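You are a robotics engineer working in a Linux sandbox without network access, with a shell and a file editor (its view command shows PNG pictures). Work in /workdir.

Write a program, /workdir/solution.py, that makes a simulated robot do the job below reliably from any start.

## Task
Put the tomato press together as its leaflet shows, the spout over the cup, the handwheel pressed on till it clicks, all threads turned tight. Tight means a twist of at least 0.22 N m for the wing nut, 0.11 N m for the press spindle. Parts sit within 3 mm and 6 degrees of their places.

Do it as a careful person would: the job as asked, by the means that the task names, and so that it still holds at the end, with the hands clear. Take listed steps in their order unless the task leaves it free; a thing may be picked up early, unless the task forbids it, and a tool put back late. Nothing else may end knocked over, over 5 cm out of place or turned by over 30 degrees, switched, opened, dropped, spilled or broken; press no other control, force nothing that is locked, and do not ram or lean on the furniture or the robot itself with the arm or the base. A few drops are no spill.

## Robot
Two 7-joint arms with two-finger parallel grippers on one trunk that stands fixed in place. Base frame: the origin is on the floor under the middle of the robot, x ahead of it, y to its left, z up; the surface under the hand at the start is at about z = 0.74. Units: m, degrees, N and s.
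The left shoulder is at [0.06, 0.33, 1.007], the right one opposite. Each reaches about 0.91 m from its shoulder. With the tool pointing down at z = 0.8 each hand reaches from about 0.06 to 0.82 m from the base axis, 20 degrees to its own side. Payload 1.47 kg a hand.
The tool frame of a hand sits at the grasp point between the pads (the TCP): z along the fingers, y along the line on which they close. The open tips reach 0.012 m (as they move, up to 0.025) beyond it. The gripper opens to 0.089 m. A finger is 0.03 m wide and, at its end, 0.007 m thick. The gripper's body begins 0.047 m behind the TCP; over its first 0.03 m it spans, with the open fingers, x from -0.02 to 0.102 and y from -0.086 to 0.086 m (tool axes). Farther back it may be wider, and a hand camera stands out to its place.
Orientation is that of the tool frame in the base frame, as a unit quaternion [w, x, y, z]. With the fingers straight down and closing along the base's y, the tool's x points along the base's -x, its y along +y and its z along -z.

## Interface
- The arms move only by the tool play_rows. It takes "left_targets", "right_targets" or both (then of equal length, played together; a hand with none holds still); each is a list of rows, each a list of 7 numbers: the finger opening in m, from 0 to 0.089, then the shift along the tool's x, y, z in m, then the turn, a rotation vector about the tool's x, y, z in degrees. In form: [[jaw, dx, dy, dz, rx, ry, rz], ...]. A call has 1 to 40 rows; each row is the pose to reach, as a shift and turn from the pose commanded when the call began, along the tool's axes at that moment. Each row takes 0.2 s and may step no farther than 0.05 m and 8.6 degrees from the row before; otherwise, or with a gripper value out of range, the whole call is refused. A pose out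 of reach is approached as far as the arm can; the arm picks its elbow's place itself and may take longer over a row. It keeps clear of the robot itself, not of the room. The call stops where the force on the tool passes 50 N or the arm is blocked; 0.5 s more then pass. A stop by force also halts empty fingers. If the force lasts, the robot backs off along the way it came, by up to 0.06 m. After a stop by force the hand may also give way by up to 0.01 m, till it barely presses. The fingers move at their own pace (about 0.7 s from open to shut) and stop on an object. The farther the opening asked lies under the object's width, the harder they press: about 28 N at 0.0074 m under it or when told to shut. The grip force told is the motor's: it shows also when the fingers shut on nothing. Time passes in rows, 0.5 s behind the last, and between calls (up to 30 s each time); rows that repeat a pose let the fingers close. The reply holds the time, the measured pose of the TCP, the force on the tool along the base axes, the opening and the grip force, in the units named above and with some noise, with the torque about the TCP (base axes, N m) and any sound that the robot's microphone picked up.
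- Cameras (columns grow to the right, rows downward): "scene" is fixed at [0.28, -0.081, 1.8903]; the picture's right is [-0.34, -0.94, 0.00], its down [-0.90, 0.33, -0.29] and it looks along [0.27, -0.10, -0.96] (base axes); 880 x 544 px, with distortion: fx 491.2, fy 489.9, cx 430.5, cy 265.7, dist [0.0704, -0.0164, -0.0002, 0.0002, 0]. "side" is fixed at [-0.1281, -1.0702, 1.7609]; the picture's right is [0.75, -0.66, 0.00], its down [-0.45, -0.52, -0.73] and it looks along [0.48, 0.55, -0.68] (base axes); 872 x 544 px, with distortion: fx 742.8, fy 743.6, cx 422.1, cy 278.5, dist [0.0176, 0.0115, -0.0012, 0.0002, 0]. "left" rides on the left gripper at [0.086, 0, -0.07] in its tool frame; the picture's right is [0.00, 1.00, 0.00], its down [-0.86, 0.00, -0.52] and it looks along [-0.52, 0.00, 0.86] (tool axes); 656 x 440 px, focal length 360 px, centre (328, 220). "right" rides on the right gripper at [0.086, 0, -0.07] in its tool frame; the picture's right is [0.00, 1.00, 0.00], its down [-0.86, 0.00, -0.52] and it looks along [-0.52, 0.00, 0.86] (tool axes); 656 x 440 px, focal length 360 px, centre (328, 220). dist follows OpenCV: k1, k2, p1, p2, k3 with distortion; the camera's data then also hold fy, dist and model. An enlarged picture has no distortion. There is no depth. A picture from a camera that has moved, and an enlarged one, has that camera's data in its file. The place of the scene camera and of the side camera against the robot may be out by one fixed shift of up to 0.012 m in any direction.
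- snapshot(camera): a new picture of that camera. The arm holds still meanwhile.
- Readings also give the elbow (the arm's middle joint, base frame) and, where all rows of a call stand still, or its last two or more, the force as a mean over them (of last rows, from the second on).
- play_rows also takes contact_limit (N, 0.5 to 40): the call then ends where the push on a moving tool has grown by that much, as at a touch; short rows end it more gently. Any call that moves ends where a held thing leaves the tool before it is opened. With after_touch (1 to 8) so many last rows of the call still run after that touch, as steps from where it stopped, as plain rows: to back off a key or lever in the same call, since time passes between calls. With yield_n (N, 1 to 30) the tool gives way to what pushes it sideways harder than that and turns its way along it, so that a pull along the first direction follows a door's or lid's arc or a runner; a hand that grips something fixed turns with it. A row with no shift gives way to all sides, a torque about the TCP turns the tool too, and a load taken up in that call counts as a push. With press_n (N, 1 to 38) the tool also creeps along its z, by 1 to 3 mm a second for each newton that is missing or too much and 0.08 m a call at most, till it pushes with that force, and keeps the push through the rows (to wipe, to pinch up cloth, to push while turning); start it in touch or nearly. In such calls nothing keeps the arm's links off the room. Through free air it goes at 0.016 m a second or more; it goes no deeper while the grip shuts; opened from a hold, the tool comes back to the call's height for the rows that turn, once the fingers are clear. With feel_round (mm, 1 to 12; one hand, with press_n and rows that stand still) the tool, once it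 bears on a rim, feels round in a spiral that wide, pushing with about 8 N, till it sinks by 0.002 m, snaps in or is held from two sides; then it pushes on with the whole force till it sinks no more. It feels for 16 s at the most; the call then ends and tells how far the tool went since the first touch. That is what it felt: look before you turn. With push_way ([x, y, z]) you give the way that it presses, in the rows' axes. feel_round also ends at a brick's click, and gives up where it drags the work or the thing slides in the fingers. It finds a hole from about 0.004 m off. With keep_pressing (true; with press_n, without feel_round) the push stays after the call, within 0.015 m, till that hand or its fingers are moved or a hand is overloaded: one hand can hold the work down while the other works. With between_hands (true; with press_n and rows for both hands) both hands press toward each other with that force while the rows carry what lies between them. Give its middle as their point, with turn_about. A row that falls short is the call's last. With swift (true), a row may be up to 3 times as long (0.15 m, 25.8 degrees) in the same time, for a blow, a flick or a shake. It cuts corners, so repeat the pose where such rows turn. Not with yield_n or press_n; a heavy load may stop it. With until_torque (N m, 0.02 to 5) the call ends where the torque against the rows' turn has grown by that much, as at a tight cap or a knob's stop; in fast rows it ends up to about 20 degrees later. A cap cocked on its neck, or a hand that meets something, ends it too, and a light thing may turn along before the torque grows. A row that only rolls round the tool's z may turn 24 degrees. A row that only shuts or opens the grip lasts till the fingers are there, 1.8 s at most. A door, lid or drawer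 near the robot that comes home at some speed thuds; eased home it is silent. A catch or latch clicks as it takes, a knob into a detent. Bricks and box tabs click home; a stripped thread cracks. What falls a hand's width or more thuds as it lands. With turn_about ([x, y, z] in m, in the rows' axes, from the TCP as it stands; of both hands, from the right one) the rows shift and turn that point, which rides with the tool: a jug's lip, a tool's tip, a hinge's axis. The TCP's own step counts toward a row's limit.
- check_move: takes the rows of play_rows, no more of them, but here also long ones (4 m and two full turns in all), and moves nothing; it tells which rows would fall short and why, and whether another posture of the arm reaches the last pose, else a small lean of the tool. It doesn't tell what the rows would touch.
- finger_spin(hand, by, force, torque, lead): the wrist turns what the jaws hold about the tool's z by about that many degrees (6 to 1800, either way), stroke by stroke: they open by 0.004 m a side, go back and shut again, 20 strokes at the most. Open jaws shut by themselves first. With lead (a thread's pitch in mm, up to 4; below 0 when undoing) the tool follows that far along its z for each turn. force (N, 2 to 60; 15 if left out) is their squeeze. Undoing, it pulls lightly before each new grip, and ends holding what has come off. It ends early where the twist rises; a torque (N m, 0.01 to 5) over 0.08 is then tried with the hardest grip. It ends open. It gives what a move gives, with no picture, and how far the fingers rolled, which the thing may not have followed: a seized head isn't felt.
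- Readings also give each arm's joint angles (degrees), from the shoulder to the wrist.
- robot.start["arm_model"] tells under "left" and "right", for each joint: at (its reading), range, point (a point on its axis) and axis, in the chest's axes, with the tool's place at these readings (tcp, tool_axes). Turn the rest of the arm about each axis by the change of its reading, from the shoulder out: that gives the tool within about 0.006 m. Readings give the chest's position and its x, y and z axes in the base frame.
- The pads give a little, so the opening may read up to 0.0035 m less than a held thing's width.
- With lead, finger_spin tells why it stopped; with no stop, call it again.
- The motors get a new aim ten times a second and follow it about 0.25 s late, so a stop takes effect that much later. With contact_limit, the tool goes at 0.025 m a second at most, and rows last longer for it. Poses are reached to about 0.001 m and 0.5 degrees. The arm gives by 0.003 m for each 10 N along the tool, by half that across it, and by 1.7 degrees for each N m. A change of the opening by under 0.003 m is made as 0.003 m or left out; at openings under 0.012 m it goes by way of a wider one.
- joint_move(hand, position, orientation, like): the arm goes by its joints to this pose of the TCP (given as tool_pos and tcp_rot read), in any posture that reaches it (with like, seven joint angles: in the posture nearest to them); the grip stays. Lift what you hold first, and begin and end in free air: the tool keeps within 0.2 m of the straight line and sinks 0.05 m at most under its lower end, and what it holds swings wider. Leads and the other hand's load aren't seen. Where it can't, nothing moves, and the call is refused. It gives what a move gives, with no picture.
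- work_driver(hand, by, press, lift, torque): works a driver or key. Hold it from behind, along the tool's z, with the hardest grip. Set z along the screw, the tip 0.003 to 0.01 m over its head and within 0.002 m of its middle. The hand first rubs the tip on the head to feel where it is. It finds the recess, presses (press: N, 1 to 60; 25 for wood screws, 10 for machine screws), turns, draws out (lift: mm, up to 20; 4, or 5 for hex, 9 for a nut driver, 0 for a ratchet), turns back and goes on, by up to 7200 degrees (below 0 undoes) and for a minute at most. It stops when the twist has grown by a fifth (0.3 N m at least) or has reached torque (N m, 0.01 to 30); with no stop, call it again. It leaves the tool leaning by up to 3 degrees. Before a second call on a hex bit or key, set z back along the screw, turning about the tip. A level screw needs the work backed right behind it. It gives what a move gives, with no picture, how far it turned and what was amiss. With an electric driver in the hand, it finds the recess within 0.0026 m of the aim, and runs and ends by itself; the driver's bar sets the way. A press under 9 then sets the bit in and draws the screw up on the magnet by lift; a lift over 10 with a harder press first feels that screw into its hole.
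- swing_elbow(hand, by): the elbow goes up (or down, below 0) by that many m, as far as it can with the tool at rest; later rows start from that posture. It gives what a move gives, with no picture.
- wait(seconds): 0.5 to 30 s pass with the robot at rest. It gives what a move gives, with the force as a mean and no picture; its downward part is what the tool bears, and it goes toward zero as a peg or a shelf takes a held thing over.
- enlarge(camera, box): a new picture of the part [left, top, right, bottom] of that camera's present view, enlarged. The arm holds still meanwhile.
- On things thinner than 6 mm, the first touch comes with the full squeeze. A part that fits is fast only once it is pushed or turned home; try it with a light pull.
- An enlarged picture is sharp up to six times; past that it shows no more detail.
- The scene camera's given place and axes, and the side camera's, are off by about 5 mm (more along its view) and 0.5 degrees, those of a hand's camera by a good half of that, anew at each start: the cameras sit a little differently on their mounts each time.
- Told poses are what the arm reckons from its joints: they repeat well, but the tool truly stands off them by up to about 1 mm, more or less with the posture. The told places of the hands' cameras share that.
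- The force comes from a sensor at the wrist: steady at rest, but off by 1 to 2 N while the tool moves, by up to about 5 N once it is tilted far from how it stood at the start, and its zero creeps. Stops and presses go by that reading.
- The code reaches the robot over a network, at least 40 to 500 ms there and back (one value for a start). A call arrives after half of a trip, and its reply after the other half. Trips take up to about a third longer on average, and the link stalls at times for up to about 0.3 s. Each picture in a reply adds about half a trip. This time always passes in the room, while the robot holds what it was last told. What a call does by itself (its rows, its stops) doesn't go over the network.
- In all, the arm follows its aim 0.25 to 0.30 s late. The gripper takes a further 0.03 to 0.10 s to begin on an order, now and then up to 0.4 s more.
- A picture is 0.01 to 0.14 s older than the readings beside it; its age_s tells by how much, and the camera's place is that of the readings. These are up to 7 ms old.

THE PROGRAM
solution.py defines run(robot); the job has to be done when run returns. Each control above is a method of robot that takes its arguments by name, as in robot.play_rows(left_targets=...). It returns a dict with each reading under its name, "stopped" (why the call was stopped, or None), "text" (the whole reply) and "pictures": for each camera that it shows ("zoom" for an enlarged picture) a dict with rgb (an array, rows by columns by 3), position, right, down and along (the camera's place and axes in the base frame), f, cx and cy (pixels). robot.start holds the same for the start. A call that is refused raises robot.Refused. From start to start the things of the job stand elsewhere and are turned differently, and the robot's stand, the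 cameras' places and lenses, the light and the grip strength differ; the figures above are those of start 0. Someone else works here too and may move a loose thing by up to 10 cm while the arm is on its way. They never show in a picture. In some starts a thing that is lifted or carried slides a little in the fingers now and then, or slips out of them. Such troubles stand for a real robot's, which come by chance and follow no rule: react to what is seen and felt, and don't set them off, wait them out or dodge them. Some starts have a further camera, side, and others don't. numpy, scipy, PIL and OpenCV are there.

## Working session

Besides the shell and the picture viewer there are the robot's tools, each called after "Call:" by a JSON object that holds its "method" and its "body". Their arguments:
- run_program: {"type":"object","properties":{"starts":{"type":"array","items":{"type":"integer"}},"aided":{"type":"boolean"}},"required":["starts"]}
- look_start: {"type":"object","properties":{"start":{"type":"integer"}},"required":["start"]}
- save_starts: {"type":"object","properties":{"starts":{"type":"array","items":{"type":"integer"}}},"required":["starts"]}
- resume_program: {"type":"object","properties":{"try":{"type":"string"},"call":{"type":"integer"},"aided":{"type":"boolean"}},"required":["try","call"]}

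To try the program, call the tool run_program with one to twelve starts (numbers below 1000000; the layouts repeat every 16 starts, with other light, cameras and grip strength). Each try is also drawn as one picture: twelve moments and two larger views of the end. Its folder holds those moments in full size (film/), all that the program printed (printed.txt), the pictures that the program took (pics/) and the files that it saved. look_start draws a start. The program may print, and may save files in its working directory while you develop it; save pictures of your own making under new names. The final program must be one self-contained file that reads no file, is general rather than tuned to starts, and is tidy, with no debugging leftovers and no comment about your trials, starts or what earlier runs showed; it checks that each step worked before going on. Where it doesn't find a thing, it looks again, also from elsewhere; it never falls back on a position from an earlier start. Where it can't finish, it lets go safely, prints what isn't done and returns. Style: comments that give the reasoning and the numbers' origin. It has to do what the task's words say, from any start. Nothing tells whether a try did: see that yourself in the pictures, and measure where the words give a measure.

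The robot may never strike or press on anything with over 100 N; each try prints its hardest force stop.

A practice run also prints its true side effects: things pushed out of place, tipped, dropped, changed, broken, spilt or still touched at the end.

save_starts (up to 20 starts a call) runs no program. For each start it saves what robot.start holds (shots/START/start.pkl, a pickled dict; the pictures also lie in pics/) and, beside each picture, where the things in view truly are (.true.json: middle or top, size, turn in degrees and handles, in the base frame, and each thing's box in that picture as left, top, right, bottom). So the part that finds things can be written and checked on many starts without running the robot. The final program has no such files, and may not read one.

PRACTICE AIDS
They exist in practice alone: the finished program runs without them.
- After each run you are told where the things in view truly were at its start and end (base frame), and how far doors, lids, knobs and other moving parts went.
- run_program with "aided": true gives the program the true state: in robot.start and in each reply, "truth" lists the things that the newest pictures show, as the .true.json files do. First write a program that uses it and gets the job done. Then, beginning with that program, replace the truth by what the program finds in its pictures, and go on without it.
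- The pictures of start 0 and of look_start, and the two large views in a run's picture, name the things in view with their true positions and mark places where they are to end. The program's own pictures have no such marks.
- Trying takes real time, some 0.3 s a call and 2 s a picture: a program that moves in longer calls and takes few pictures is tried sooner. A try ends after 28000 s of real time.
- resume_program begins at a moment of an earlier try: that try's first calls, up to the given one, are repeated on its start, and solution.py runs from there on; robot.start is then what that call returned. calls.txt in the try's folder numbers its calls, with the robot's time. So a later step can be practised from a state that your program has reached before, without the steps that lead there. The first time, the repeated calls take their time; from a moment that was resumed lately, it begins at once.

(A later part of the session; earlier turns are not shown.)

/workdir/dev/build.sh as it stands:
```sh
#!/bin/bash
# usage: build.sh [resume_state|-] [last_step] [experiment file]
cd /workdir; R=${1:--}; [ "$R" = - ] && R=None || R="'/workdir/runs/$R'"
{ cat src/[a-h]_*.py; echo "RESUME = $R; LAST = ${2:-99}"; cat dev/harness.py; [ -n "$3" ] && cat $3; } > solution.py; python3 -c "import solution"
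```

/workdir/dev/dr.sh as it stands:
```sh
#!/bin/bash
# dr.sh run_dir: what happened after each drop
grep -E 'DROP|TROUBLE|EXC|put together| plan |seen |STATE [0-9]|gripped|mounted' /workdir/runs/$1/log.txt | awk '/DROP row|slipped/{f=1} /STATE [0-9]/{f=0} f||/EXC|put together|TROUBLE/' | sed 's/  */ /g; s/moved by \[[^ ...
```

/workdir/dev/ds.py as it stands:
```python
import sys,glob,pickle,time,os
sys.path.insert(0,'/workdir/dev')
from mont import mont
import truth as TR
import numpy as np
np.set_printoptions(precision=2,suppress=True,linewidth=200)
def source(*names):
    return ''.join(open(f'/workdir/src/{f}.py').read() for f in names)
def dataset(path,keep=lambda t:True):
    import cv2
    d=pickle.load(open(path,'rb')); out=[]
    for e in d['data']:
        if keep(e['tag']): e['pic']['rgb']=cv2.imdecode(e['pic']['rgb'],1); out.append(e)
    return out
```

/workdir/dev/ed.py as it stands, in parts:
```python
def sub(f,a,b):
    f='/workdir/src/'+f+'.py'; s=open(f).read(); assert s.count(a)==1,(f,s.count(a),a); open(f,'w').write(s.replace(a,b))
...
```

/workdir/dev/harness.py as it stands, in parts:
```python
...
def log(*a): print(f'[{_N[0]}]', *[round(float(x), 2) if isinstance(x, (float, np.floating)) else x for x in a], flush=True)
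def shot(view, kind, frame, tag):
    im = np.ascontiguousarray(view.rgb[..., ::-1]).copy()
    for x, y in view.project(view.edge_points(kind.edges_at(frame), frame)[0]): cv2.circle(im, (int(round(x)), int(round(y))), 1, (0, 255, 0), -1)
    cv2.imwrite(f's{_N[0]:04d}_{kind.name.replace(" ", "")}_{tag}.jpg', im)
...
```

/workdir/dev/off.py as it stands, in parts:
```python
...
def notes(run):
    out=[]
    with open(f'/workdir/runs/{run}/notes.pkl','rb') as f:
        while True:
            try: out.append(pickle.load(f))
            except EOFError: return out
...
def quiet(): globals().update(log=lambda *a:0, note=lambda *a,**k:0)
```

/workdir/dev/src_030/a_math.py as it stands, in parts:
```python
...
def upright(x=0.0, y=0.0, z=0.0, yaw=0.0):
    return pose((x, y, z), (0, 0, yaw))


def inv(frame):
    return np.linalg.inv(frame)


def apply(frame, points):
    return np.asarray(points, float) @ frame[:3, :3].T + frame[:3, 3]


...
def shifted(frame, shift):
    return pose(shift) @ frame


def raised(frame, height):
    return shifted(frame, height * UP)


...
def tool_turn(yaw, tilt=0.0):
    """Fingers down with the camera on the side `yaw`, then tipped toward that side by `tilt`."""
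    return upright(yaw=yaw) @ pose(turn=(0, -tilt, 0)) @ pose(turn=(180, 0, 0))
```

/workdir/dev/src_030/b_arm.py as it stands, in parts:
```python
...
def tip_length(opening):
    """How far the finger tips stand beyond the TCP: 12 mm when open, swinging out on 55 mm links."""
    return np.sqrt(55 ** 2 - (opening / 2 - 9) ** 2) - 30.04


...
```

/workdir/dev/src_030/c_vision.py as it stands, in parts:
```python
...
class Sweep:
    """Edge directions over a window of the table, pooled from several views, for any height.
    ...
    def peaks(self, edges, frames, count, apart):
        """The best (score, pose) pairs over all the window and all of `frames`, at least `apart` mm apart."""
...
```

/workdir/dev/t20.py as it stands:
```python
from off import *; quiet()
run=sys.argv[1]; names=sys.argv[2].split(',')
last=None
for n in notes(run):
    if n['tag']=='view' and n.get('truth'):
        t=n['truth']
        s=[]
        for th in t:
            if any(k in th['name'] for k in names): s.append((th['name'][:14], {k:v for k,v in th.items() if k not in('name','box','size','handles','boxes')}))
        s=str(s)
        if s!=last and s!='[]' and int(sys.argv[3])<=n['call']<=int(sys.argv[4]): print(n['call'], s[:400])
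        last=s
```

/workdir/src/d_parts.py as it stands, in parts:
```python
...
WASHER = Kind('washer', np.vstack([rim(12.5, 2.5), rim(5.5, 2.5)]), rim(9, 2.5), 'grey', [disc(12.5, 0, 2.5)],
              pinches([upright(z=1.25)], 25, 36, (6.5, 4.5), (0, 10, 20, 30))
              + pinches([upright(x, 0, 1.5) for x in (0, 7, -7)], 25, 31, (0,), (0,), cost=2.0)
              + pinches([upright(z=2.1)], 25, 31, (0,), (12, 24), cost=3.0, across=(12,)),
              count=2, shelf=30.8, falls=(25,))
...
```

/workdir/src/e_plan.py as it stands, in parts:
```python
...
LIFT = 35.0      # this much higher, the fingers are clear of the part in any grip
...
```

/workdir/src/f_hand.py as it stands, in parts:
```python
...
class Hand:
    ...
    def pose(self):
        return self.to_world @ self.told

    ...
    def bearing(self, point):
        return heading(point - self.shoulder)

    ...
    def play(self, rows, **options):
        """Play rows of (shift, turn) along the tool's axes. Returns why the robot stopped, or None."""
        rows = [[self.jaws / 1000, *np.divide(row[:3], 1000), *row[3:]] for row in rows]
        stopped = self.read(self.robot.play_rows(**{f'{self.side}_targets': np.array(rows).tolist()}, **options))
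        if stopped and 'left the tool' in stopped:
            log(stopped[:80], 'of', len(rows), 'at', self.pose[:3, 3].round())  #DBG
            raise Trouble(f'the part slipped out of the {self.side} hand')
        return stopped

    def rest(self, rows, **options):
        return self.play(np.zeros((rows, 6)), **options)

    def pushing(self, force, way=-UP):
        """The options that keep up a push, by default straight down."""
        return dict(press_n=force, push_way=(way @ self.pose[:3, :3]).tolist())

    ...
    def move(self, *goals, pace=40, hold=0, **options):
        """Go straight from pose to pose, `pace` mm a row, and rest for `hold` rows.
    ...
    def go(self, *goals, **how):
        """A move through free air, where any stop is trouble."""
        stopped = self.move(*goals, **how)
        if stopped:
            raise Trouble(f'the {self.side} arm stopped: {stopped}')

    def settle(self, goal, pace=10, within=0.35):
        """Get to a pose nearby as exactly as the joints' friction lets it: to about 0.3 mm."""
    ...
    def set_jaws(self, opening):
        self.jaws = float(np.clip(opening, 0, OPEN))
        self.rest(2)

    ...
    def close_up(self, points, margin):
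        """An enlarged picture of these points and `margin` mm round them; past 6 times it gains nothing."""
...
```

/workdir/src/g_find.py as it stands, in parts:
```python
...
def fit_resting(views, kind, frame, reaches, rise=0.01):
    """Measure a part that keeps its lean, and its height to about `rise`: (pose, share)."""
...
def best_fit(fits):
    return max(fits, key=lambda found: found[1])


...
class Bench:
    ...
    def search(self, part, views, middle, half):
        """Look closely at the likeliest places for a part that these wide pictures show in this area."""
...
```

```bash
cd /workdir/dev; python3 t20.py 033_start98 pad 690 745; sed -n '/^\[721\]/,/^\[732\] *plan/p' ../runs/033_start98/log.txt | cut -c1-140; python3 - <<'E'
import cv2,numpy as np
f=['033_start98/s0732_pad_look.jpg','033_start98/s0765_pad_done.jpg','033_start100/s0600_pad_look.jpg','033_start103/s0480_pad_look.jpg']
ims=[cv2.resize(cv2.imread('/workdir/runs/'+x),(600,402)) for x in f]
cv2.imwrite('/workdir/pics/m.png',np.vstack([np.hstack(ims[:2]),np.hstack(ims[2:])]))
E
```

```text
715 [('thrust pad', {'centre': [0.523, -0.346, 0.785], 'yaw': -25.0, 'tilt': 179, 'foot_top_z': [0.776, 0.794]})]
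719 [('thrust pad', {'centre': [0.391, -0.235, 0.788], 'yaw': 180.0, 'tilt': 89, 'foot_top_z': [0.773, 0.803]})]
726 [('thrust pad', {'centre': [0.385, -0.235, 0.753], 'yaw': 179.0, 'tilt': 90, 'foot_top_z': [0.737, 0.768]})]
[721]   set down at 6.0
[724]   travel right [-232.   18.  104.] lack 0 miss [ 0.6 -0.2  0.2] slack 365 elbow 559/565 armroom 217 q [-26 -16  46 151  18  41  89]
[727]   travel right [-247.   -5.  104.] lack 0 miss [-0.7 -0.4 -0.1] slack 385 elbow 560/563 armroom 228 q [-10 -18  28 156  13  41 -10]
[730]   travel right [-222.  -16.  104.] lack 0 miss [0.6 1.  0.5] slack 365 elbow 564/565 armroom 211 q [   2  -12   12  152    3   40 -105
[732]     pad score 0.61 at [-234.    6.   13.] lean 90
[732]     pad score 0.55 at [-234.    2.    9.] lean 0
[732]     pad score 0.54 at [-233.    4.   10.] lean 20
[732]     pad score 0.50 at [-236.    3.    9.] lean 38
[732]     pad score 0.45 at [-233.    2.   13.] lean 160
[732]     pad score 0.37 at [-231.    1.   15.] lean 110
[732]     pad score 0.37 at [-234.   -4.   13.] lean 65
[732]     pad score 0.36 at [-235.    3.    9.] lean 180
[732]     pad score 0.31 at [-245.   -5.   13.] lean 90
[732]     pad score 0.29 at [-226.   -4.    9.] lean 38
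[732]   seen pad share 0.76 moved by [-4.8  5.9  0.4] lean 92.3 foot [-234.8   -2.3    0.1]
[732]  plan pad right cost 4.7 tilt 42/50 at [17.  0. 20.] goal [  0.   0. 164.] lean 0
```

View /workdir/pics/m.png

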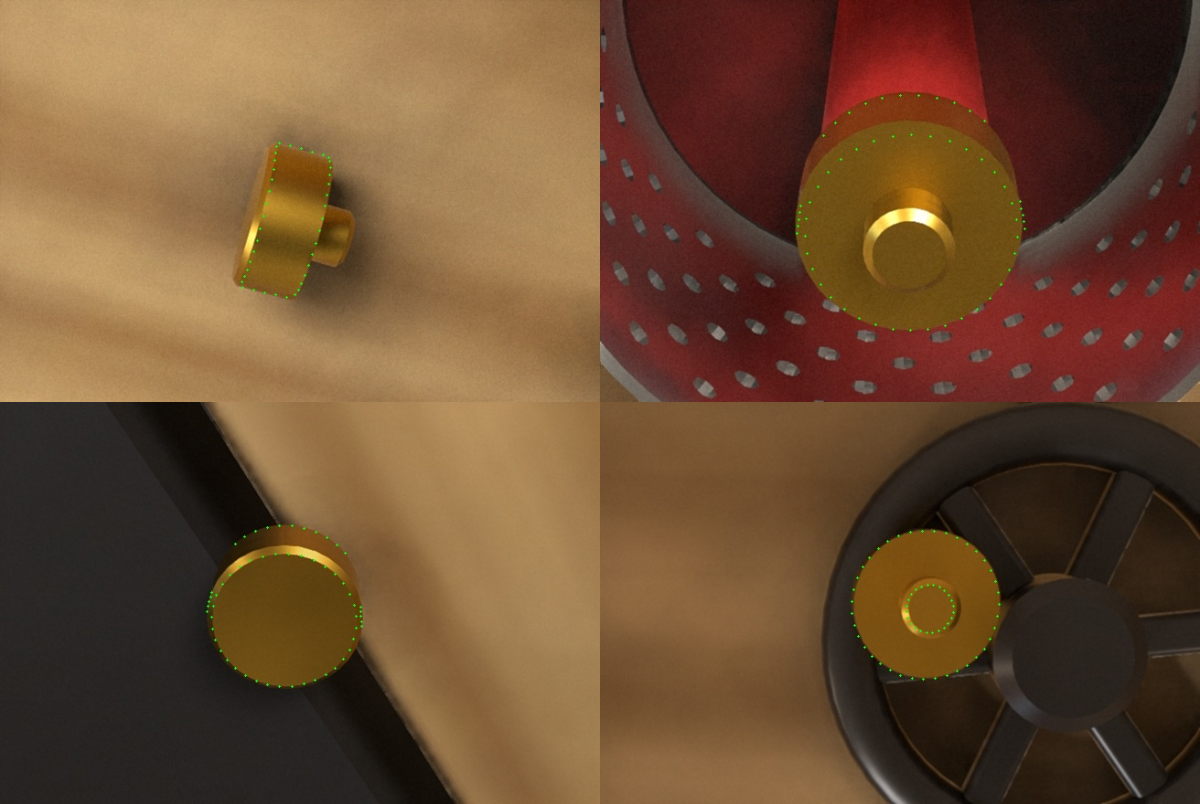

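```bash
cd /workdir; for s in 99 105 102; do echo == $s; dev/dr.sh 033_start$s | grep -v '^Trouble' | tail -42 | cut -c1-90; done; grep -n 'passed\|50 N\|force on the tool p' runs/033_start{97,101}/log.txt | cut -c1-220
```

```text
== 99
[587] !! DROP row 19 at [ 8 38 274]
[612] seen washer share 0.17  lean 25.4 foot [13.6 51.9 11.3]
[636] seen washer share 0.21  lean 1.0 foot [25.2 36.7 10 ]
[646] seen washer share 0.22  lean 25.5 foot [21.3 59.8 22 ]
[656] seen washer share 0.08  lean 24.6 foot [-79.9 -45.3 12.8]
[666] seen washer share 0.09  lean 24.8 foot [ 92 -63.7 0.3]
[731] seen washer share 0.93  lean 0.0 foot [-114.1 -372 30.8]
[741] seen washer share 0.42  lean 28.6 foot [ -12.3 -489.3 1 ]
[751] seen washer share 0.93  lean 0.0 foot [-114.2 -372.2 30.8]
[751] plan washer right cost 2.8 tilt 10/10 lean 0
[763] gripped 24.0 (want 25)
[787] mounted washer share 0.88 off [1.1 0.1 0.1] yaw 0.0
[808] !! the jaws closed to 21 mm on the washer
[835] !! neither hand finds a way to take the washer
[861] !! neither hand finds a way to take the washer
[887] !! neither hand finds a way to take the washer
[914] !! neither hand finds a way to take the washer
[914] EXC 5 tries have failed
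== 105
[711] seen washer share 0.92  lean 0.0 foot [ -54 -260.8 -0 ]
[711] plan washer right cost 2.0 tilt 0/0 lean 0
[721] !! the part slipped out of the right hand
[745] seen washer share 0.92  lean 0.0 foot [ -52 -255.2 0 ]
[745] plan washer right cost 2.0 tilt 0/0 lean 0
[755] gripped 23.5 (want 25)
[774] mounted washer share 0.88 off [ 0.3 -0.6 -0.2] yaw 0.0
[799] !! DROP row 25 at [ 13 15 279]
[824] seen wing nut share 0.27  lean 24.1 foot [ 34.5 -33.3 8.9]
[848] seen wing nut share 0.28  lean 18.2 foot [ 65.7 -74.7 13.4]
[858] seen wing nut share 0.28  lean 3.1 foot [-78.1 -13.2 19.5]
[868] seen wing nut share 0.27  lean 129.0 foot [-16.2 -96 21 ]
[878] seen wing nut share 0.29  lean 88.5 foot [-84.8 -23.5 21 ]
[944] seen wing nut share 0.78  lean 0.0 foot [ 4.8 -460.8 0 ]
[956] seen wing nut share 0.29  lean 5.9 foot [170.8 260.8 8.7]
[966] seen wing nut share 0.29  lean 19.7 foot [185.9 275.7 23.1]
[976] seen wing nut share 0.26  lean 9.0 foot [146.6 593.5 -4.2]
[986] seen wing nut share 0.26  lean 8.6 foot [ 92.2 593.4 -3.5]
[1049] seen wing nut share 0.38  lean 7.1 foot [ 3.1 -464.6 7.8]
[1059] seen wing nut share 0.39  lean 6.7 foot [ 3 -464.7 7.3]
[1059] plan wing nut right cost 1.6 tilt 11/10 lean 0
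[1073] seen wing nut share 0.40  lean 6.9 foot [ 1 -463.8 7 ]
[1073] plan wing nut right cost 1.6 tilt 12/10 lean 0
[1085] gripped 10.4 (want 20)
[1085] !! the jaws closed to 10 mm on the wing nut
[1110] seen wing nut share 0.41  lean 2.8 foot [ 6 -465.9 5.8]
[1110] plan wing nut right cost 2.3 tilt 0/3 lean 0
[1121] gripped 19.6 (want 20)
[1124] !! the wing nut has slid too far in the fingers to be carried
[1156] seen wing nut share 0.43  lean 9.9 foot [ 0.8 -460.6 2 ]
[1156] plan wing nut right cost 2.2 tilt 0/10 lean 0
[1167] gripped 19.6 (want 20)
[1187] seen wing nut share 0.78  lean 0.0 foot [-231.3 -0.6 -0 ]
[1187] plan wing nut left cost 0.9 tilt 10/10 lean 0
[1202] gripped 19.3 (want 20)
[1224] mounted wing nut share 0.92 off [-0.1 -0.2 0.6] yaw 0.3
[1559] !! the wing nut is nowhere to be seen
[1863] !! the wing nut is nowhere to be seen
[2160] !! the jaws closed to 32 mm on the wing nut
[2190] !! neither hand finds a way to take the wing nut
[2215] !! neither hand finds a way to take the wing nut
[2215] EXC 5 tries have failed
== 102
[868] gripped 24.1 (want 25)
[888] mounted washer share 0.88 off [ 0.1 0 -0.2] yaw 0.0
[914] !! DROP row 3 at [ -97 -381 244]
[940] seen washer share 0.89  lean 0.0 foot [ -94.3 -380.3 30.8]
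[940] plan washer right cost 1.7 tilt 0/0 lean 0
[954] gripped 24.8 (want 25)
[973] mounted washer share 0.88 off [ 0.2 0.3 -0.5] yaw 0.0
[988] !! the left arm fell short of its path
[1039] !! DROP row 13 at [-103 -104 276]
[1065] seen wing nut share 0.81  lean 0.0 foot [-129.4 -136.7 0 ]
[1077] seen wing nut share 0.81  lean 0.0 foot [-130.1 -135.9 0 ]
[1077] plan wing nut left cost 0.0 tilt 0/0 lean 0
[1092] gripped 18.9 (want 20)
[1115] mounted wing nut share 0.90 off [0 0.3 0 ] yaw 0.9
[1145] !! DROP row 13 at [-174 -177 276]
[1152] !! the left arm fell short of its goal
[1159] !! the left arm fell short of its goal
[1187] seen wing nut share 0.03  lean 0.0 foot [-175 -177.3 0 ]
[1214] seen wing nut share 0.68  lean 128.4 foot [-183.4 -34.3 -0.6]
[1214] !! neither hand finds a way to take the wing nut
[1242] seen wing nut share 0.70  lean 128.2 foot [-192 -39.9 0.5]
[1242] plan wing nut right cost 14.6 tilt 62/31 lean 35
[1255] gripped 42.2 (want 41.5)
[1279] seen wing nut share 0.80  lean 0.0 foot [-230.6 -9.7 0 ]
[1279] plan wing nut right cost 0.1 tilt 0/0 lean 0
[1292] gripped 19.2 (want 20)
[1314] mounted wing nut share 0.90 off [-0.1 -0 0.5] yaw 0.1
[1338] !! DROP row 7 at [ 57 -197 305]
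[1346] !! the left arm fell short of its goal
[1375] seen spindle share 0.19  lean 49.9 foot [ 7.9 -101.4 19.9]
[1400] seen spindle share 0.61  lean 80.0 foot [ 5.7 -259 -0 ]
[1400] plan spindle right cost 4.9 tilt 0/0 lean 80
[1412] gripped 15.5 (want 15)
[1435] seen spindle share 0.58  lean 80.0 foot [-235.2 -11.2 -0 ]
[1435] plan spindle right cost 4.1 tilt 30/50 lean 0
[1450] gripped 29.2 (want 30)
[1464] !! the part slipped out of the right hand
[1473] !! the left arm fell short of its goal
[1499] seen spindle share 0.32  lean 67.9 foot [43.8 81.5 12.8]
[1509] seen spindle share 0.26  lean 61.2 foot [30.6 65.8 10.6]
[1509] !! neither hand finds a way to take the spindle
[1509] EXC 5 tries have failed
```

```bash
cd /workdir; python3 - <<'E'
import glob,re,collections
d=collections.defaultdict(list)
for f in glob.glob('runs/03[0-3]_*/log.txt'):
    for l in open(f):
        m=re.search(r'seen (.*) share ([\d.]+)',l)
        if m: d[m[1]].append(float(m[2]))
for k,v in d.items():
    v=sorted(v); print(k,len(v),'low:',[x for x in v if x<0.7][-28:], 'median',v[len(v)//2])
E
cd dev; cat > t21.py <<'E'
from off import *; quiet()
run=sys.argv[1]; names=sys.argv[2].split(',')
last={}
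for n in notes(run):
    if n['tag']=='view' and n.get('truth'):
        for th in n['truth']:
            if any(k in th['name'] for k in names):
                s=(th.get('centre'),th.get('tilt'))
                if last.get(th['name'])!=s and int(sys.argv[3])<=n['call']<=int(sys.argv[4]): print(n['call'], th['name'], *s)
                last[th['name']]=s
E
python3 t21.py 033_start102 plate,basket,tray,pan,base,pad,spindle 500 1600
```

```text
cup 31 low: [0.17, 0.29, 0.52, 0.55, 0.61, 0.66, 0.68] median 0.77
sieve 22 low: [0.51] median 0.9
pan 20 low: [0.51, 0.53, 0.53, 0.55, 0.55, 0.58, 0.59, 0.66, 0.68, 0.69] median 0.73
tray 26 low: [0.33, 0.42, 0.53, 0.54] median 0.84
basket 22 low: [] median 0.93
plate 21 low: [0.67, 0.68] median 0.8
pad 53 low: [0.04, 0.05, 0.08, 0.1, 0.22, 0.28, 0.68] median 0.9
tube 38 low: [0.66, 0.67] median 0.83
crossbeam 35 low: [0.54, 0.62, 0.63, 0.67, 0.67] median 0.82
washer 86 low: [0.05, 0.07, 0.08, 0.09, 0.17, 0.21, 0.21, 0.22, 0.25, 0.34, 0.36, 0.37, 0.37, 0.38, 0.39, 0.39, 0.4, 0.4, 0.42, 0.42, 0.42, 0.43, 0.43, 0.45] median 0.93
wing nut 103 low: [0.3, 0.31, 0.31, 0.31, 0.31, 0.32, 0.32, 0.33, 0.33, 0.33, 0.33, 0.33, 0.34, 0.34, 0.34, 0.37, 0.38, 0.39, 0.4, 0.4, 0.4, 0.4, 0.41, 0.43, 0.67, 0.68, 0.69, 0.69] median 0.4
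spindle 13 low: [0.19, 0.26, 0.32, 0.52, 0.53, 0.57, 0.58, 0.59, 0.6, 0.6, 0.61, 0.62, 0.66] median 0.58
handwheel 7 low: [] median 0.82
547 juice pan [0.657, 0.014, 0.831] 0
1111 thrust pad [0.671, 0.015, 0.913] 0
1337 press spindle [0.738, -0.173, 0.787] 80
1356 press spindle [0.688, -0.246, 0.753] 80
1415 press spindle [0.687, -0.246, 0.788] 80
1419 press spindle [0.44, 0.012, 0.787] 80
1429 press spindle [0.443, 0.011, 0.753] 81
1453 press spindle [0.442, 0.01, 0.788] 81
1457 press spindle [0.67, 0.014, 1.003] 1
1483 drain tray [0.67, 0.013, 0.833] 0
1483 press spindle [0.669, 0.014, 0.976] 0
1506 juice pan [0.667, 0.014, 0.837] 6
1506 drain tray [0.681, 0.013, 0.838] 6
1506 press basket [0.684, 0.014, 0.869] 6
1506 pressing plate [0.685, 0.015, 0.874] 6
1506 thrust pad [0.69, 0.015, 0.917] 6
1506 press spindle [0.702, 0.014, 0.98] 13
1509 juice pan [0.656, 0.014, 0.831] 0
1509 drain tray [0.667, 0.014, 0.833] 0
1509 press basket [0.665, 0.015, 0.864] 0
1509 pressing plate [0.663, 0.015, 0.869] 0
1509 thrust pad [0.664, 0.015, 0.913] 0
1509 press spindle [0.67, 0.014, 0.976] 0
```

```bash
cd /workdir; sed -n '/^\[1450\]/,$p' runs/033_start102/log.txt | grep -v 'start \|score' | sed 's/ lack.*armroom/ armroom/' | cut -c1-170 | head -50; grep -n 'stopped' runs/033_start{97,101}/log.txt | grep -v 'changed by\|left the' | cut -c1-260
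```

```text
[1450]   gripped 29.2 (want 30) miss [-0.1  0.   0. ] force [0.4 1.  0.5]
[1453]   held slide 0.2 width 29.2 F [ 0.1  0.8 -0.9]
[1453]   turning range 60 -20
[1455]   travel right [-12.  -7. 291.] armroom 210 q [ 22  16   8 112  -6   3   4]
[1457]   held slide -0.0 width 29.2 F [ 0.4  0.7 -0.9]
[1461]   down -> [ 0.8 -0.  -0.2] entry 2.0 F [0.6 1.7 1.6] stopped in row 8 (right hand): the force on the tool changed by as muc
[1462]   turned [ 0.2 -0.  -1.3] F [0.6 0.3 2.7] T [ 0.02  0.   -0.06]
[1463]   pulled [-0.1 -0.2  3.1] F [ 0.3  0.7 -4.9] T [ 0.06  0.1  -0.08]
[1464] stopped in row 5 (right hand): the held thing left the tool; the commanded pose  of 22 at [ -9.   8. 317.]
[1464] TROUBLE the part slipped out of the right hand
[1464] STATE t1464 call 1464 t 3151/3235 cpu 194 real 2371 MB 329
Trouble: the part slipped out of the right hand.
[1469]   unwind [ 64.  53. -52.  42.  -3.  83.  70.]
[1471]   travel right [-424. -573.  361.] armroom 525 q [-38 -35  -9 126  -5  88   6]
[1473]   travel left [-97. -32. 371.] armroom 362 q [176 -49 -92  50 -58 109 -69]
[1473] TROUBLE the left arm fell short of its goal
[1473] STATE t1473 call 1473 t 3254/3246 cpu 194 real 2382 MB 329
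Trouble: the left arm fell short of its goal.
[1478]   travel right [-424. -573.  361.] armroom 526 q [-37 -35  -9 126  -5  89   5]
[1479]   unwind [175. -49. -91.  51. -58. 109. -68.]
[1481]   travel left [-97. -32. 371.] armroom 354 q [ 22  30  22  55 -12  91 -90]
[1484]   travel left [-55.   7. 378.] armroom 345 q [23 21  8 69 -3 74  1]
[1487]   travel left [-44.  63. 371.] armroom 340 q [28 30 -7 54  4 91 94]
[1489]   base share 0.35 at [-0.4 -0.4 -0. ] yaw -0.06
[1491]   travel left [-53. -32. 268.] armroom 244 q [ 19  37  22  62 -14  79 -89]
[1494]   travel left [  3.  -2. 260.] armroom 221 q [24 38  6 61 -4 71  2]
[1497]   travel left [ -6.  49. 241.] armroom 208 q [ 30  36 -10  67   7  73  93]
[1499]   seen spindle share 0.32 moved by [33.4 54.2 19.4] lean 67.9 foot [43.8 81.5 12.8]
[1501]   travel left [ -3.  31. 246.] armroom 215 q [ 14  39  20  62 -14  76 -90]
[1504]   travel left [ 30.  55. 251.] armroom 209 q [20 38  4 63 -2 70  0]
[1507]   travel left [ 23. 108. 274.] armroom 238 q [ 24  39 -12  56   8  81  94]
[1509]   seen spindle share 0.26 moved by [-27.5  19.9   1. ] lean 61.2 foot [30.6 65.8 10.6]
[1509] TROUBLE neither hand finds a way to take the spindle
[1509] STATE t1509 call 1509 t 3329/3261 cpu 204 real 2448 MB 329
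Trouble: neither hand finds a way to take the spindle.
[1509] EXC 5 tries have failed
[1509] STATE end call 1509 t 3329/3261 cpu 204 real 2448 MB 329
[1509] END real 2447.83 cpu 203.73
```

```bash
cd /workdir; head -3 runs/033_start97/calls.txt; grep -v 'play_rows$\|enlarge$' runs/033_start97/calls.txt | tail -5; for s in 97 101; do grep -E 'gripped|skim' runs/033_start$s/log.txt | tail -9 | cut -c1-120; done; cat runs/033_start97/printed.txt | head
```

```text
1 1.3 s play_rows
2 2.1 s play_rows
3 6.0 s joint_move
584 1180.0 s joint_move
608 1234.4 s joint_move
726 1489.0 s joint_move
845 1716.6 s joint_move
893 1803.4 s joint_move
[665]   gripped 31.9 (want 32) miss [ 0.2 -0.   0.3] force [-1.2  1.6  0.2]
[691]   gripped 31.9 (want 32) miss [-0.  -0.   0.7] force [ 0.3  0.9 -0.3]
[737]   gripped 24.9 (want 25) miss [-0.9 -0.   0.5] force [-0.7  0.4  0.2]
[781]   gripped 24.9 (want 25) miss [0.1 0.  0.4] force [-0.8  0.8  0.4]
[827]   gripped 24.9 (want 25) miss [ 0.8 -0.   0.8] force [-0.5  0.1  0.2]
[902]   skim at [ 0.7  0.5 -2. ] F [-0.4  0.7 -0.4]
[903]   gripped 17.1 (want 25) miss [0.9 0.  1.2] force [-0.6  1.1 -0.2]
[941]   skim at [-0.2 -0.4 -0.9] F [0.2 0.  0.6]
[942]   gripped 12.8 (want 25) miss [0.4 0.  1.5] force [-0.7  0.3  1.4]
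[872]   gripped 24.4 (want 25) miss [-0.3  0.   0.1] force [-1.5  0.5  0.6]
[926]   gripped 23.7 (want 25) miss [-0.5  0.  -0. ] force [-1.3  0.2  2.4]
[967]   gripped 24.7 (want 25) miss [-0.1 -0.   0.3] force [-0.8 -0.1  0.4]
[1030]   skim at [-0.7  0.4 -1.3] F [-0.7  0.3  0.6]
[1031]   gripped 16.9 (want 25) miss [-0.7 -0.   1.5] force [-1.3  0.   0.6]
[1078]   skim at [-0.6  0.3 -1. ] F [-0.8  0.1  1.1]
[1079]   gripped 16.4 (want 25) miss [-0.2 -0.   1.5] force [-0.3  0.   4.5]
[1117]   skim at [ 0.1  0.4 -1. ] F [-1.   0.1  0.9]
[1118]   gripped 16.4 (want 25) miss [-0.1 -0.   1.5] force [-2.   0.5  5.7]
```

```bash
cd /workdir; cat > dev/x11.py <<'E'
# washer pinch variants
def experiment(job, robot, st):
    hand = job.hands[1]
    hand.set_jaws(36); hand.go(raised(hand.pose, 35), pace=8)
    part = min((p for p in job.parts if p.kind is WASHER and not p.mounted), key=lambda p: p.pose[2, 3])
    part.pose[2, 3] = 0
    def G(): return float(hand.reply['right_gripper_force'])
    grip = [g for g in WASHER.grips if g.skims][0]
    for press, target, tilt in VARIANTS:
        try:
            hand.set_jaws(31)
            def tool_of(frame):
                return upright(*frame[:3, 3]) @ upright(z=1.5) @ tool_turn(hand.bearing(frame[:3, 3]), tilt) @ pose((12 * (tilt > 0), 0, -tip_length(25)))
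            hand.settle(raised(tool_of(part.pose), LIFT), within=1)
            view = hand.close_up(apply(part.pose, WASHER.edges[:, :3]), 15)
            sweep = Sweep([view], part.middle, 25, 1.0)
            frame, share = best_fit(fit_resting([view], WASHER, f, (2, 1.2, 0.7, 0.4)) for _, f in sweep.peaks(WASHER.edges, [np.eye(4)], 3, 3))
            part.pose = frame; tool = tool_of(frame)
            log('VAR', press, target, tilt, 'share', share, frame[:3, 3])
            hand.settle(raised(tool, 4))
            hand.move(raised(tool, -4), pace=0.6, contact_limit=2)
            z0 = hand.pose[2, 3]
            log('  touch', (hand.pose - tool)[:3, 3], hand.force)
            if press:
                hand.rest(5, **hand.pushing(press)); log('  pressed', hand.pose[2, 3] - z0, hand.force)
            hand.jaws = target
            hand.rest(5, **(hand.pushing(press) if press else {}))
            log('  closed', hand.opening, 'G', G(), 'dz', hand.pose[2, 3] - z0, hand.force)
            hand.move(raised(tool, 25), pace=3, hold=2)
            log('  lifted', hand.opening, 'G', G(), hand.force)
            v = hand.close_up(apply(hand.pose @ inv(tool) @ frame, WASHER.edges[:, :3]), 15); shot(v, WASHER, hand.pose @ inv(tool) @ frame, 'held')
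            log('  truth', [(t['centre'], t['tilt']) for t in robot.last.get('truth', []) if 'washer' in t['name']])
            a = hand.pose
            hand.move(shifted(a, (0, 60, 30)), shifted(a, (0, 0, 60)) @ upright(yaw=40), a, pace=30, hold=2)
            log('  carried', hand.opening, 'G', G())
            hand.move(raised(tool, 0.5), pace=3, hold=2)
        except Trouble as e:
            log('  FAIL', e)
        hand.set_jaws(31); hand.go(raised(tool, LIFT), pace=8)
VARIANTS = [(0, 24, 0), (5, 17, 0), (10, 17, 0), (5, 23, 0), (5, 24, 0), (0, 23, 0), (15, 22, 0), (5, 23, 12), (5, 17, 12)]
E
cd dev; cat > p.py <<'E'
from ed import *
sub('f_hand', """        if stopped and 'left the tool' in stopped:
""", """        if stopped and 'changed by' not in stopped and 'torque' not in stopped: log('STOP', stopped[:200], self.force)  #DBG
        if stopped and 'left the tool' in stopped:
""")
E
cat ed.py; python3 p.py; cd ..; dev/build.sh 033_start96/state_t768.pkl 99 dev/x11.py
```

```text
def sub(f,a,b):
    f='/workdir/src/'+f+'.py'; s=open(f).read(); assert s.count(a)==1,(f,s.count(a),a); open(f,'w').write(s.replace(a,b))
def cut(f,a,b,new):
    f='/workdir/src/'+f+'.py'; s=open(f).read(); i=s.index(a); j=s.index(b,i) if b else len(s); open(f,'w').write(s[:i]+new+s[j:])
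```

Call:
{"method": "resume_program", "body": {"try": "033_start96", "call": 768, "aided": true}}

```text
start 96: the program ran to its end; ended at 1759 s after 120 calls; force stops 0; side effects: none; picture: runs/034_start96/film.png
truly, at the start (base frame, m): juice cup middle [0.377, -0.172, 0.77], turned -100.0 degrees; seed sieve middle [0.334, -0.008, 0.75], turned 148.0 degrees; juice pan middle [0.668, 0.023, 0.751], turned -88.0 degrees; drain tray middle [0.533, 0.236, 0.749], turned 77.0 degrees; press basket middle [0.52, -0.435, 0.776], turned -90.0 degrees; pressing plate middle [0.637, -0.428, 0.781], turned -88.0 degrees; thrust pad middle [0.423, -0.369, 0.749], turned -40.0 degrees; spacer tube middle [0.561, -0.547, 0.814], turned -90.0 degrees; washer middle [0.491, -0.547, 0.772], turned -90.0 degrees; spacer tube middle [0.618, -0.547, 0.814], turned -90.0 degrees; washer middle [0.491, -0.601, 0.772], turned -90.0 degrees; crossbeam middle [0.731, -0.235, 0.748], turned -86.0 degrees; wing nut middle [0.901, -0.425, 0.751], turned 175.0 degrees; wing nut middle [0.866, -0.474, 0.751], turned 166.0 degrees; press spindle middle [0.512, -0.721, 0.753], turned -140.0 degrees; handwheel middle [0.759, -0.462, 0.754], turned -101.0 degrees
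truly, at the end (base frame, m): juice cup middle [0.514, -0.235, 0.782], turned -106.0 degrees; seed sieve middle [0.515, -0.235, 0.806], turned 117.0 degrees; juice pan middle [0.606, -0.234, 0.831], turned -90.0 degrees; drain tray middle [0.62, -0.234, 0.833], turned 9.0 degrees; press basket middle [0.62, -0.234, 0.864], turned -51.0 degrees; pressing plate middle [0.62, -0.235, 0.869], turned -57.0 degrees; thrust pad middle [0.621, -0.235, 0.913], turned -17.0 degrees; spacer tube middle [0.62, -0.14, 0.876], turned -57.0 degrees; washer middle [0.418, -0.427, 0.741], turned -19.0 degrees; spacer tube middle [0.62, -0.329, 0.876], turned -73.0 degrees; washer middle [0.491, -0.601, 0.772], turned -90.0 degrees; crossbeam middle [0.621, -0.236, 0.936], turned -90.0 degrees; wing nut middle [0.901, -0.425, 0.751], turned 175.0 degrees; wing nut middle [0.866, -0.474, 0.751], turned 166.0 degrees; press spindle middle [0.512, -0.721, 0.753], turned -140.0 degrees; handwheel middle [0.759, -0.462, 0.754], turned -101.0 degrees
```

```bash
cd /workdir; cut -c1-170 runs/034_start96/log.txt
```

```text
[773] VAR 0 24 0 share 0.99 [-202.23 -194.35    0.  ]
[777]   touch [ 0.51  0.23 -2.22] [0.2 0.  0.9]
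[778]   closed 24.8 G 2.7 dz 0.2 [0.3 0.2 0.9]
[779]   lifted 24.8 G 2.6 [ 0.1  0.2 -0.2]
[780]   truth [([0.417, -0.429, 0.768], 180), ([0.491, -0.601, 0.772], 0)]
[781]   carried 24.8 G 3.6
[788] VAR 5 17 0 share 0.99 [-203.09 -194.37    0.  ]
[792]   touch [ 0.06 -0.24 -2.02] [0.4 0.3 0.4]
[793]   pressed -0.1 [-1.5  0.6  5.2]
[794]   closed 24.8 G 21.9 dz 0.5 [-0.6 -1.   4.7]
[795] STOP stopped in row 3 (right hand): the held thing left the tool; the commanded pose is now the measured one [0.4 0.4 0.3]
[795] stopped in row 3 (right hand): the held thing left the tool; the commanded pose  of 11 at [-204. -194.   30.]
[795]   FAIL the part slipped out of the right hand
[800] VAR 10 17 0 share 0.99 [-201.86 -191.45    0.  ]
[804]   touch [ 0.34  0.64 -2.12] [-0.3  0.   0.6]
[805]   pressed -0.1 [-3.9  1.1 10.2]
[806]   closed 24.8 G 21.1 dz 0.2 [-1.6  0.7  9.8]
[807] STOP stopped in row 5 (right hand): the held thing left the tool; the commanded pose is now the measured one [ 0.  -0.1 -0.4]
[807] stopped in row 5 (right hand): the held thing left the tool; the commanded pose  of 11 at [-202. -191.   32.]
[807]   FAIL the part slipped out of the right hand
[812] VAR 5 23 0 share 0.99 [-201.85 -187.23    0.  ]
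[816]   touch [ 0.03 -0.19 -2.12] [-0.1 -0.2  0.6]
[817]   pressed 0.0 [-2.   0.2  5.2]
[818]   closed 24.8 G 17.6 dz 0.2 [-1.2  0.   5.1]
[819]   lifted 24.8 G 18.0 [ 0.2 -0.2  0. ]
[820]   truth [([0.417, -0.422, 0.767], 180), ([0.491, -0.601, 0.772], 0)]
[821]   carried 24.8 G 18.1
[827] VAR 5 24 0 share 0.99 [-202.64 -187.05    0.  ]
[831]   touch [ 0.03 -0.06 -2.12] [0.  0.3 0.2]
[832]   pressed -0.1 [-2.   0.8  5. ]
[833]   closed 24.8 G 3.9 dz 0.2 [0.8 0.7 3.6]
[834]   lifted 24.8 G 4.1 [0.3 0.1 0.5]
[835]   truth [([0.416, -0.423, 0.766], 180), ([0.491, -0.601, 0.772], 0)]
[836]   carried 24.8 G 4.3
[842] VAR 0 23 0 share 0.97 [-203.41 -186.67    0.  ]
[846]   touch [ 0.3  -0.14 -1.92] [-0.2  0.   0.3]
[847] STOP stopped in row 5 (right hand): the held thing left the tool; the commanded pose is now the measured one [ 0.  -0.1  2. ]
[847] stopped in row 5 (right hand): the held thing left the tool; the commanded pose  of 5 at [-203. -187.   27.]
[847]   FAIL the part slipped out of the right hand
[852] VAR 15 22 0 share 0.99 [-203.33 -185.44    0.  ]
[856]   touch [-0.19  0.03 -2.12] [-0.2  0.2  0.6]
[857]   pressed -0.2 [-6.   1.6 15.4]
[858]   closed 24.8 G 17.9 dz 0.2 [-5.3  1.5 16.8]
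[859]   lifted 24.8 G 18.6 [0.  0.  0.2]
[860]   truth [([0.415, -0.421, 0.762], 180), ([0.491, -0.601, 0.772], 0)]
[861]   carried 24.8 G 18.5
[867] VAR 5 23 12 share 0.99 [-203.39 -185.48    0.  ]
[871]   touch [ 0.01  0.   -1.37] [0.3 1.  0.3]
[872]   pressed 0.0 [-1.5  1.   5.3]
[873]   closed 24.3 G 16.7 dz 0.3 [-1.2  1.5  5.2]
[874] STOP stopped in row 3 (right hand): the held thing left the tool; the commanded pose is now the measured one [0.5 0.6 0.4]
[874] stopped in row 3 (right hand): the held thing left the tool; the commanded pose  of 11 at [-197. -187.   33.]
[874]   FAIL the part slipped out of the right hand
[880] VAR 5 17 12 share 0.97 [-202.98 -187.89    0.  ]
[884]   touch [-0.09 -0.25 -1.47] [0.8 0.7 0.4]
[885]   pressed 0.0 [0.  1.1 3.3]
[886] STOP stopped in row 3 (right hand): the held thing left the tool; the commanded pose is now the measured one [0.4 0.7 1.5]
[886] stopped in row 3 (right hand): the held thing left the tool; the commanded pose  of 5 at [-196. -190.   29.]
[886]   FAIL the part slipped out of the right hand
[888] END real 1000.39 cpu 1.59
```

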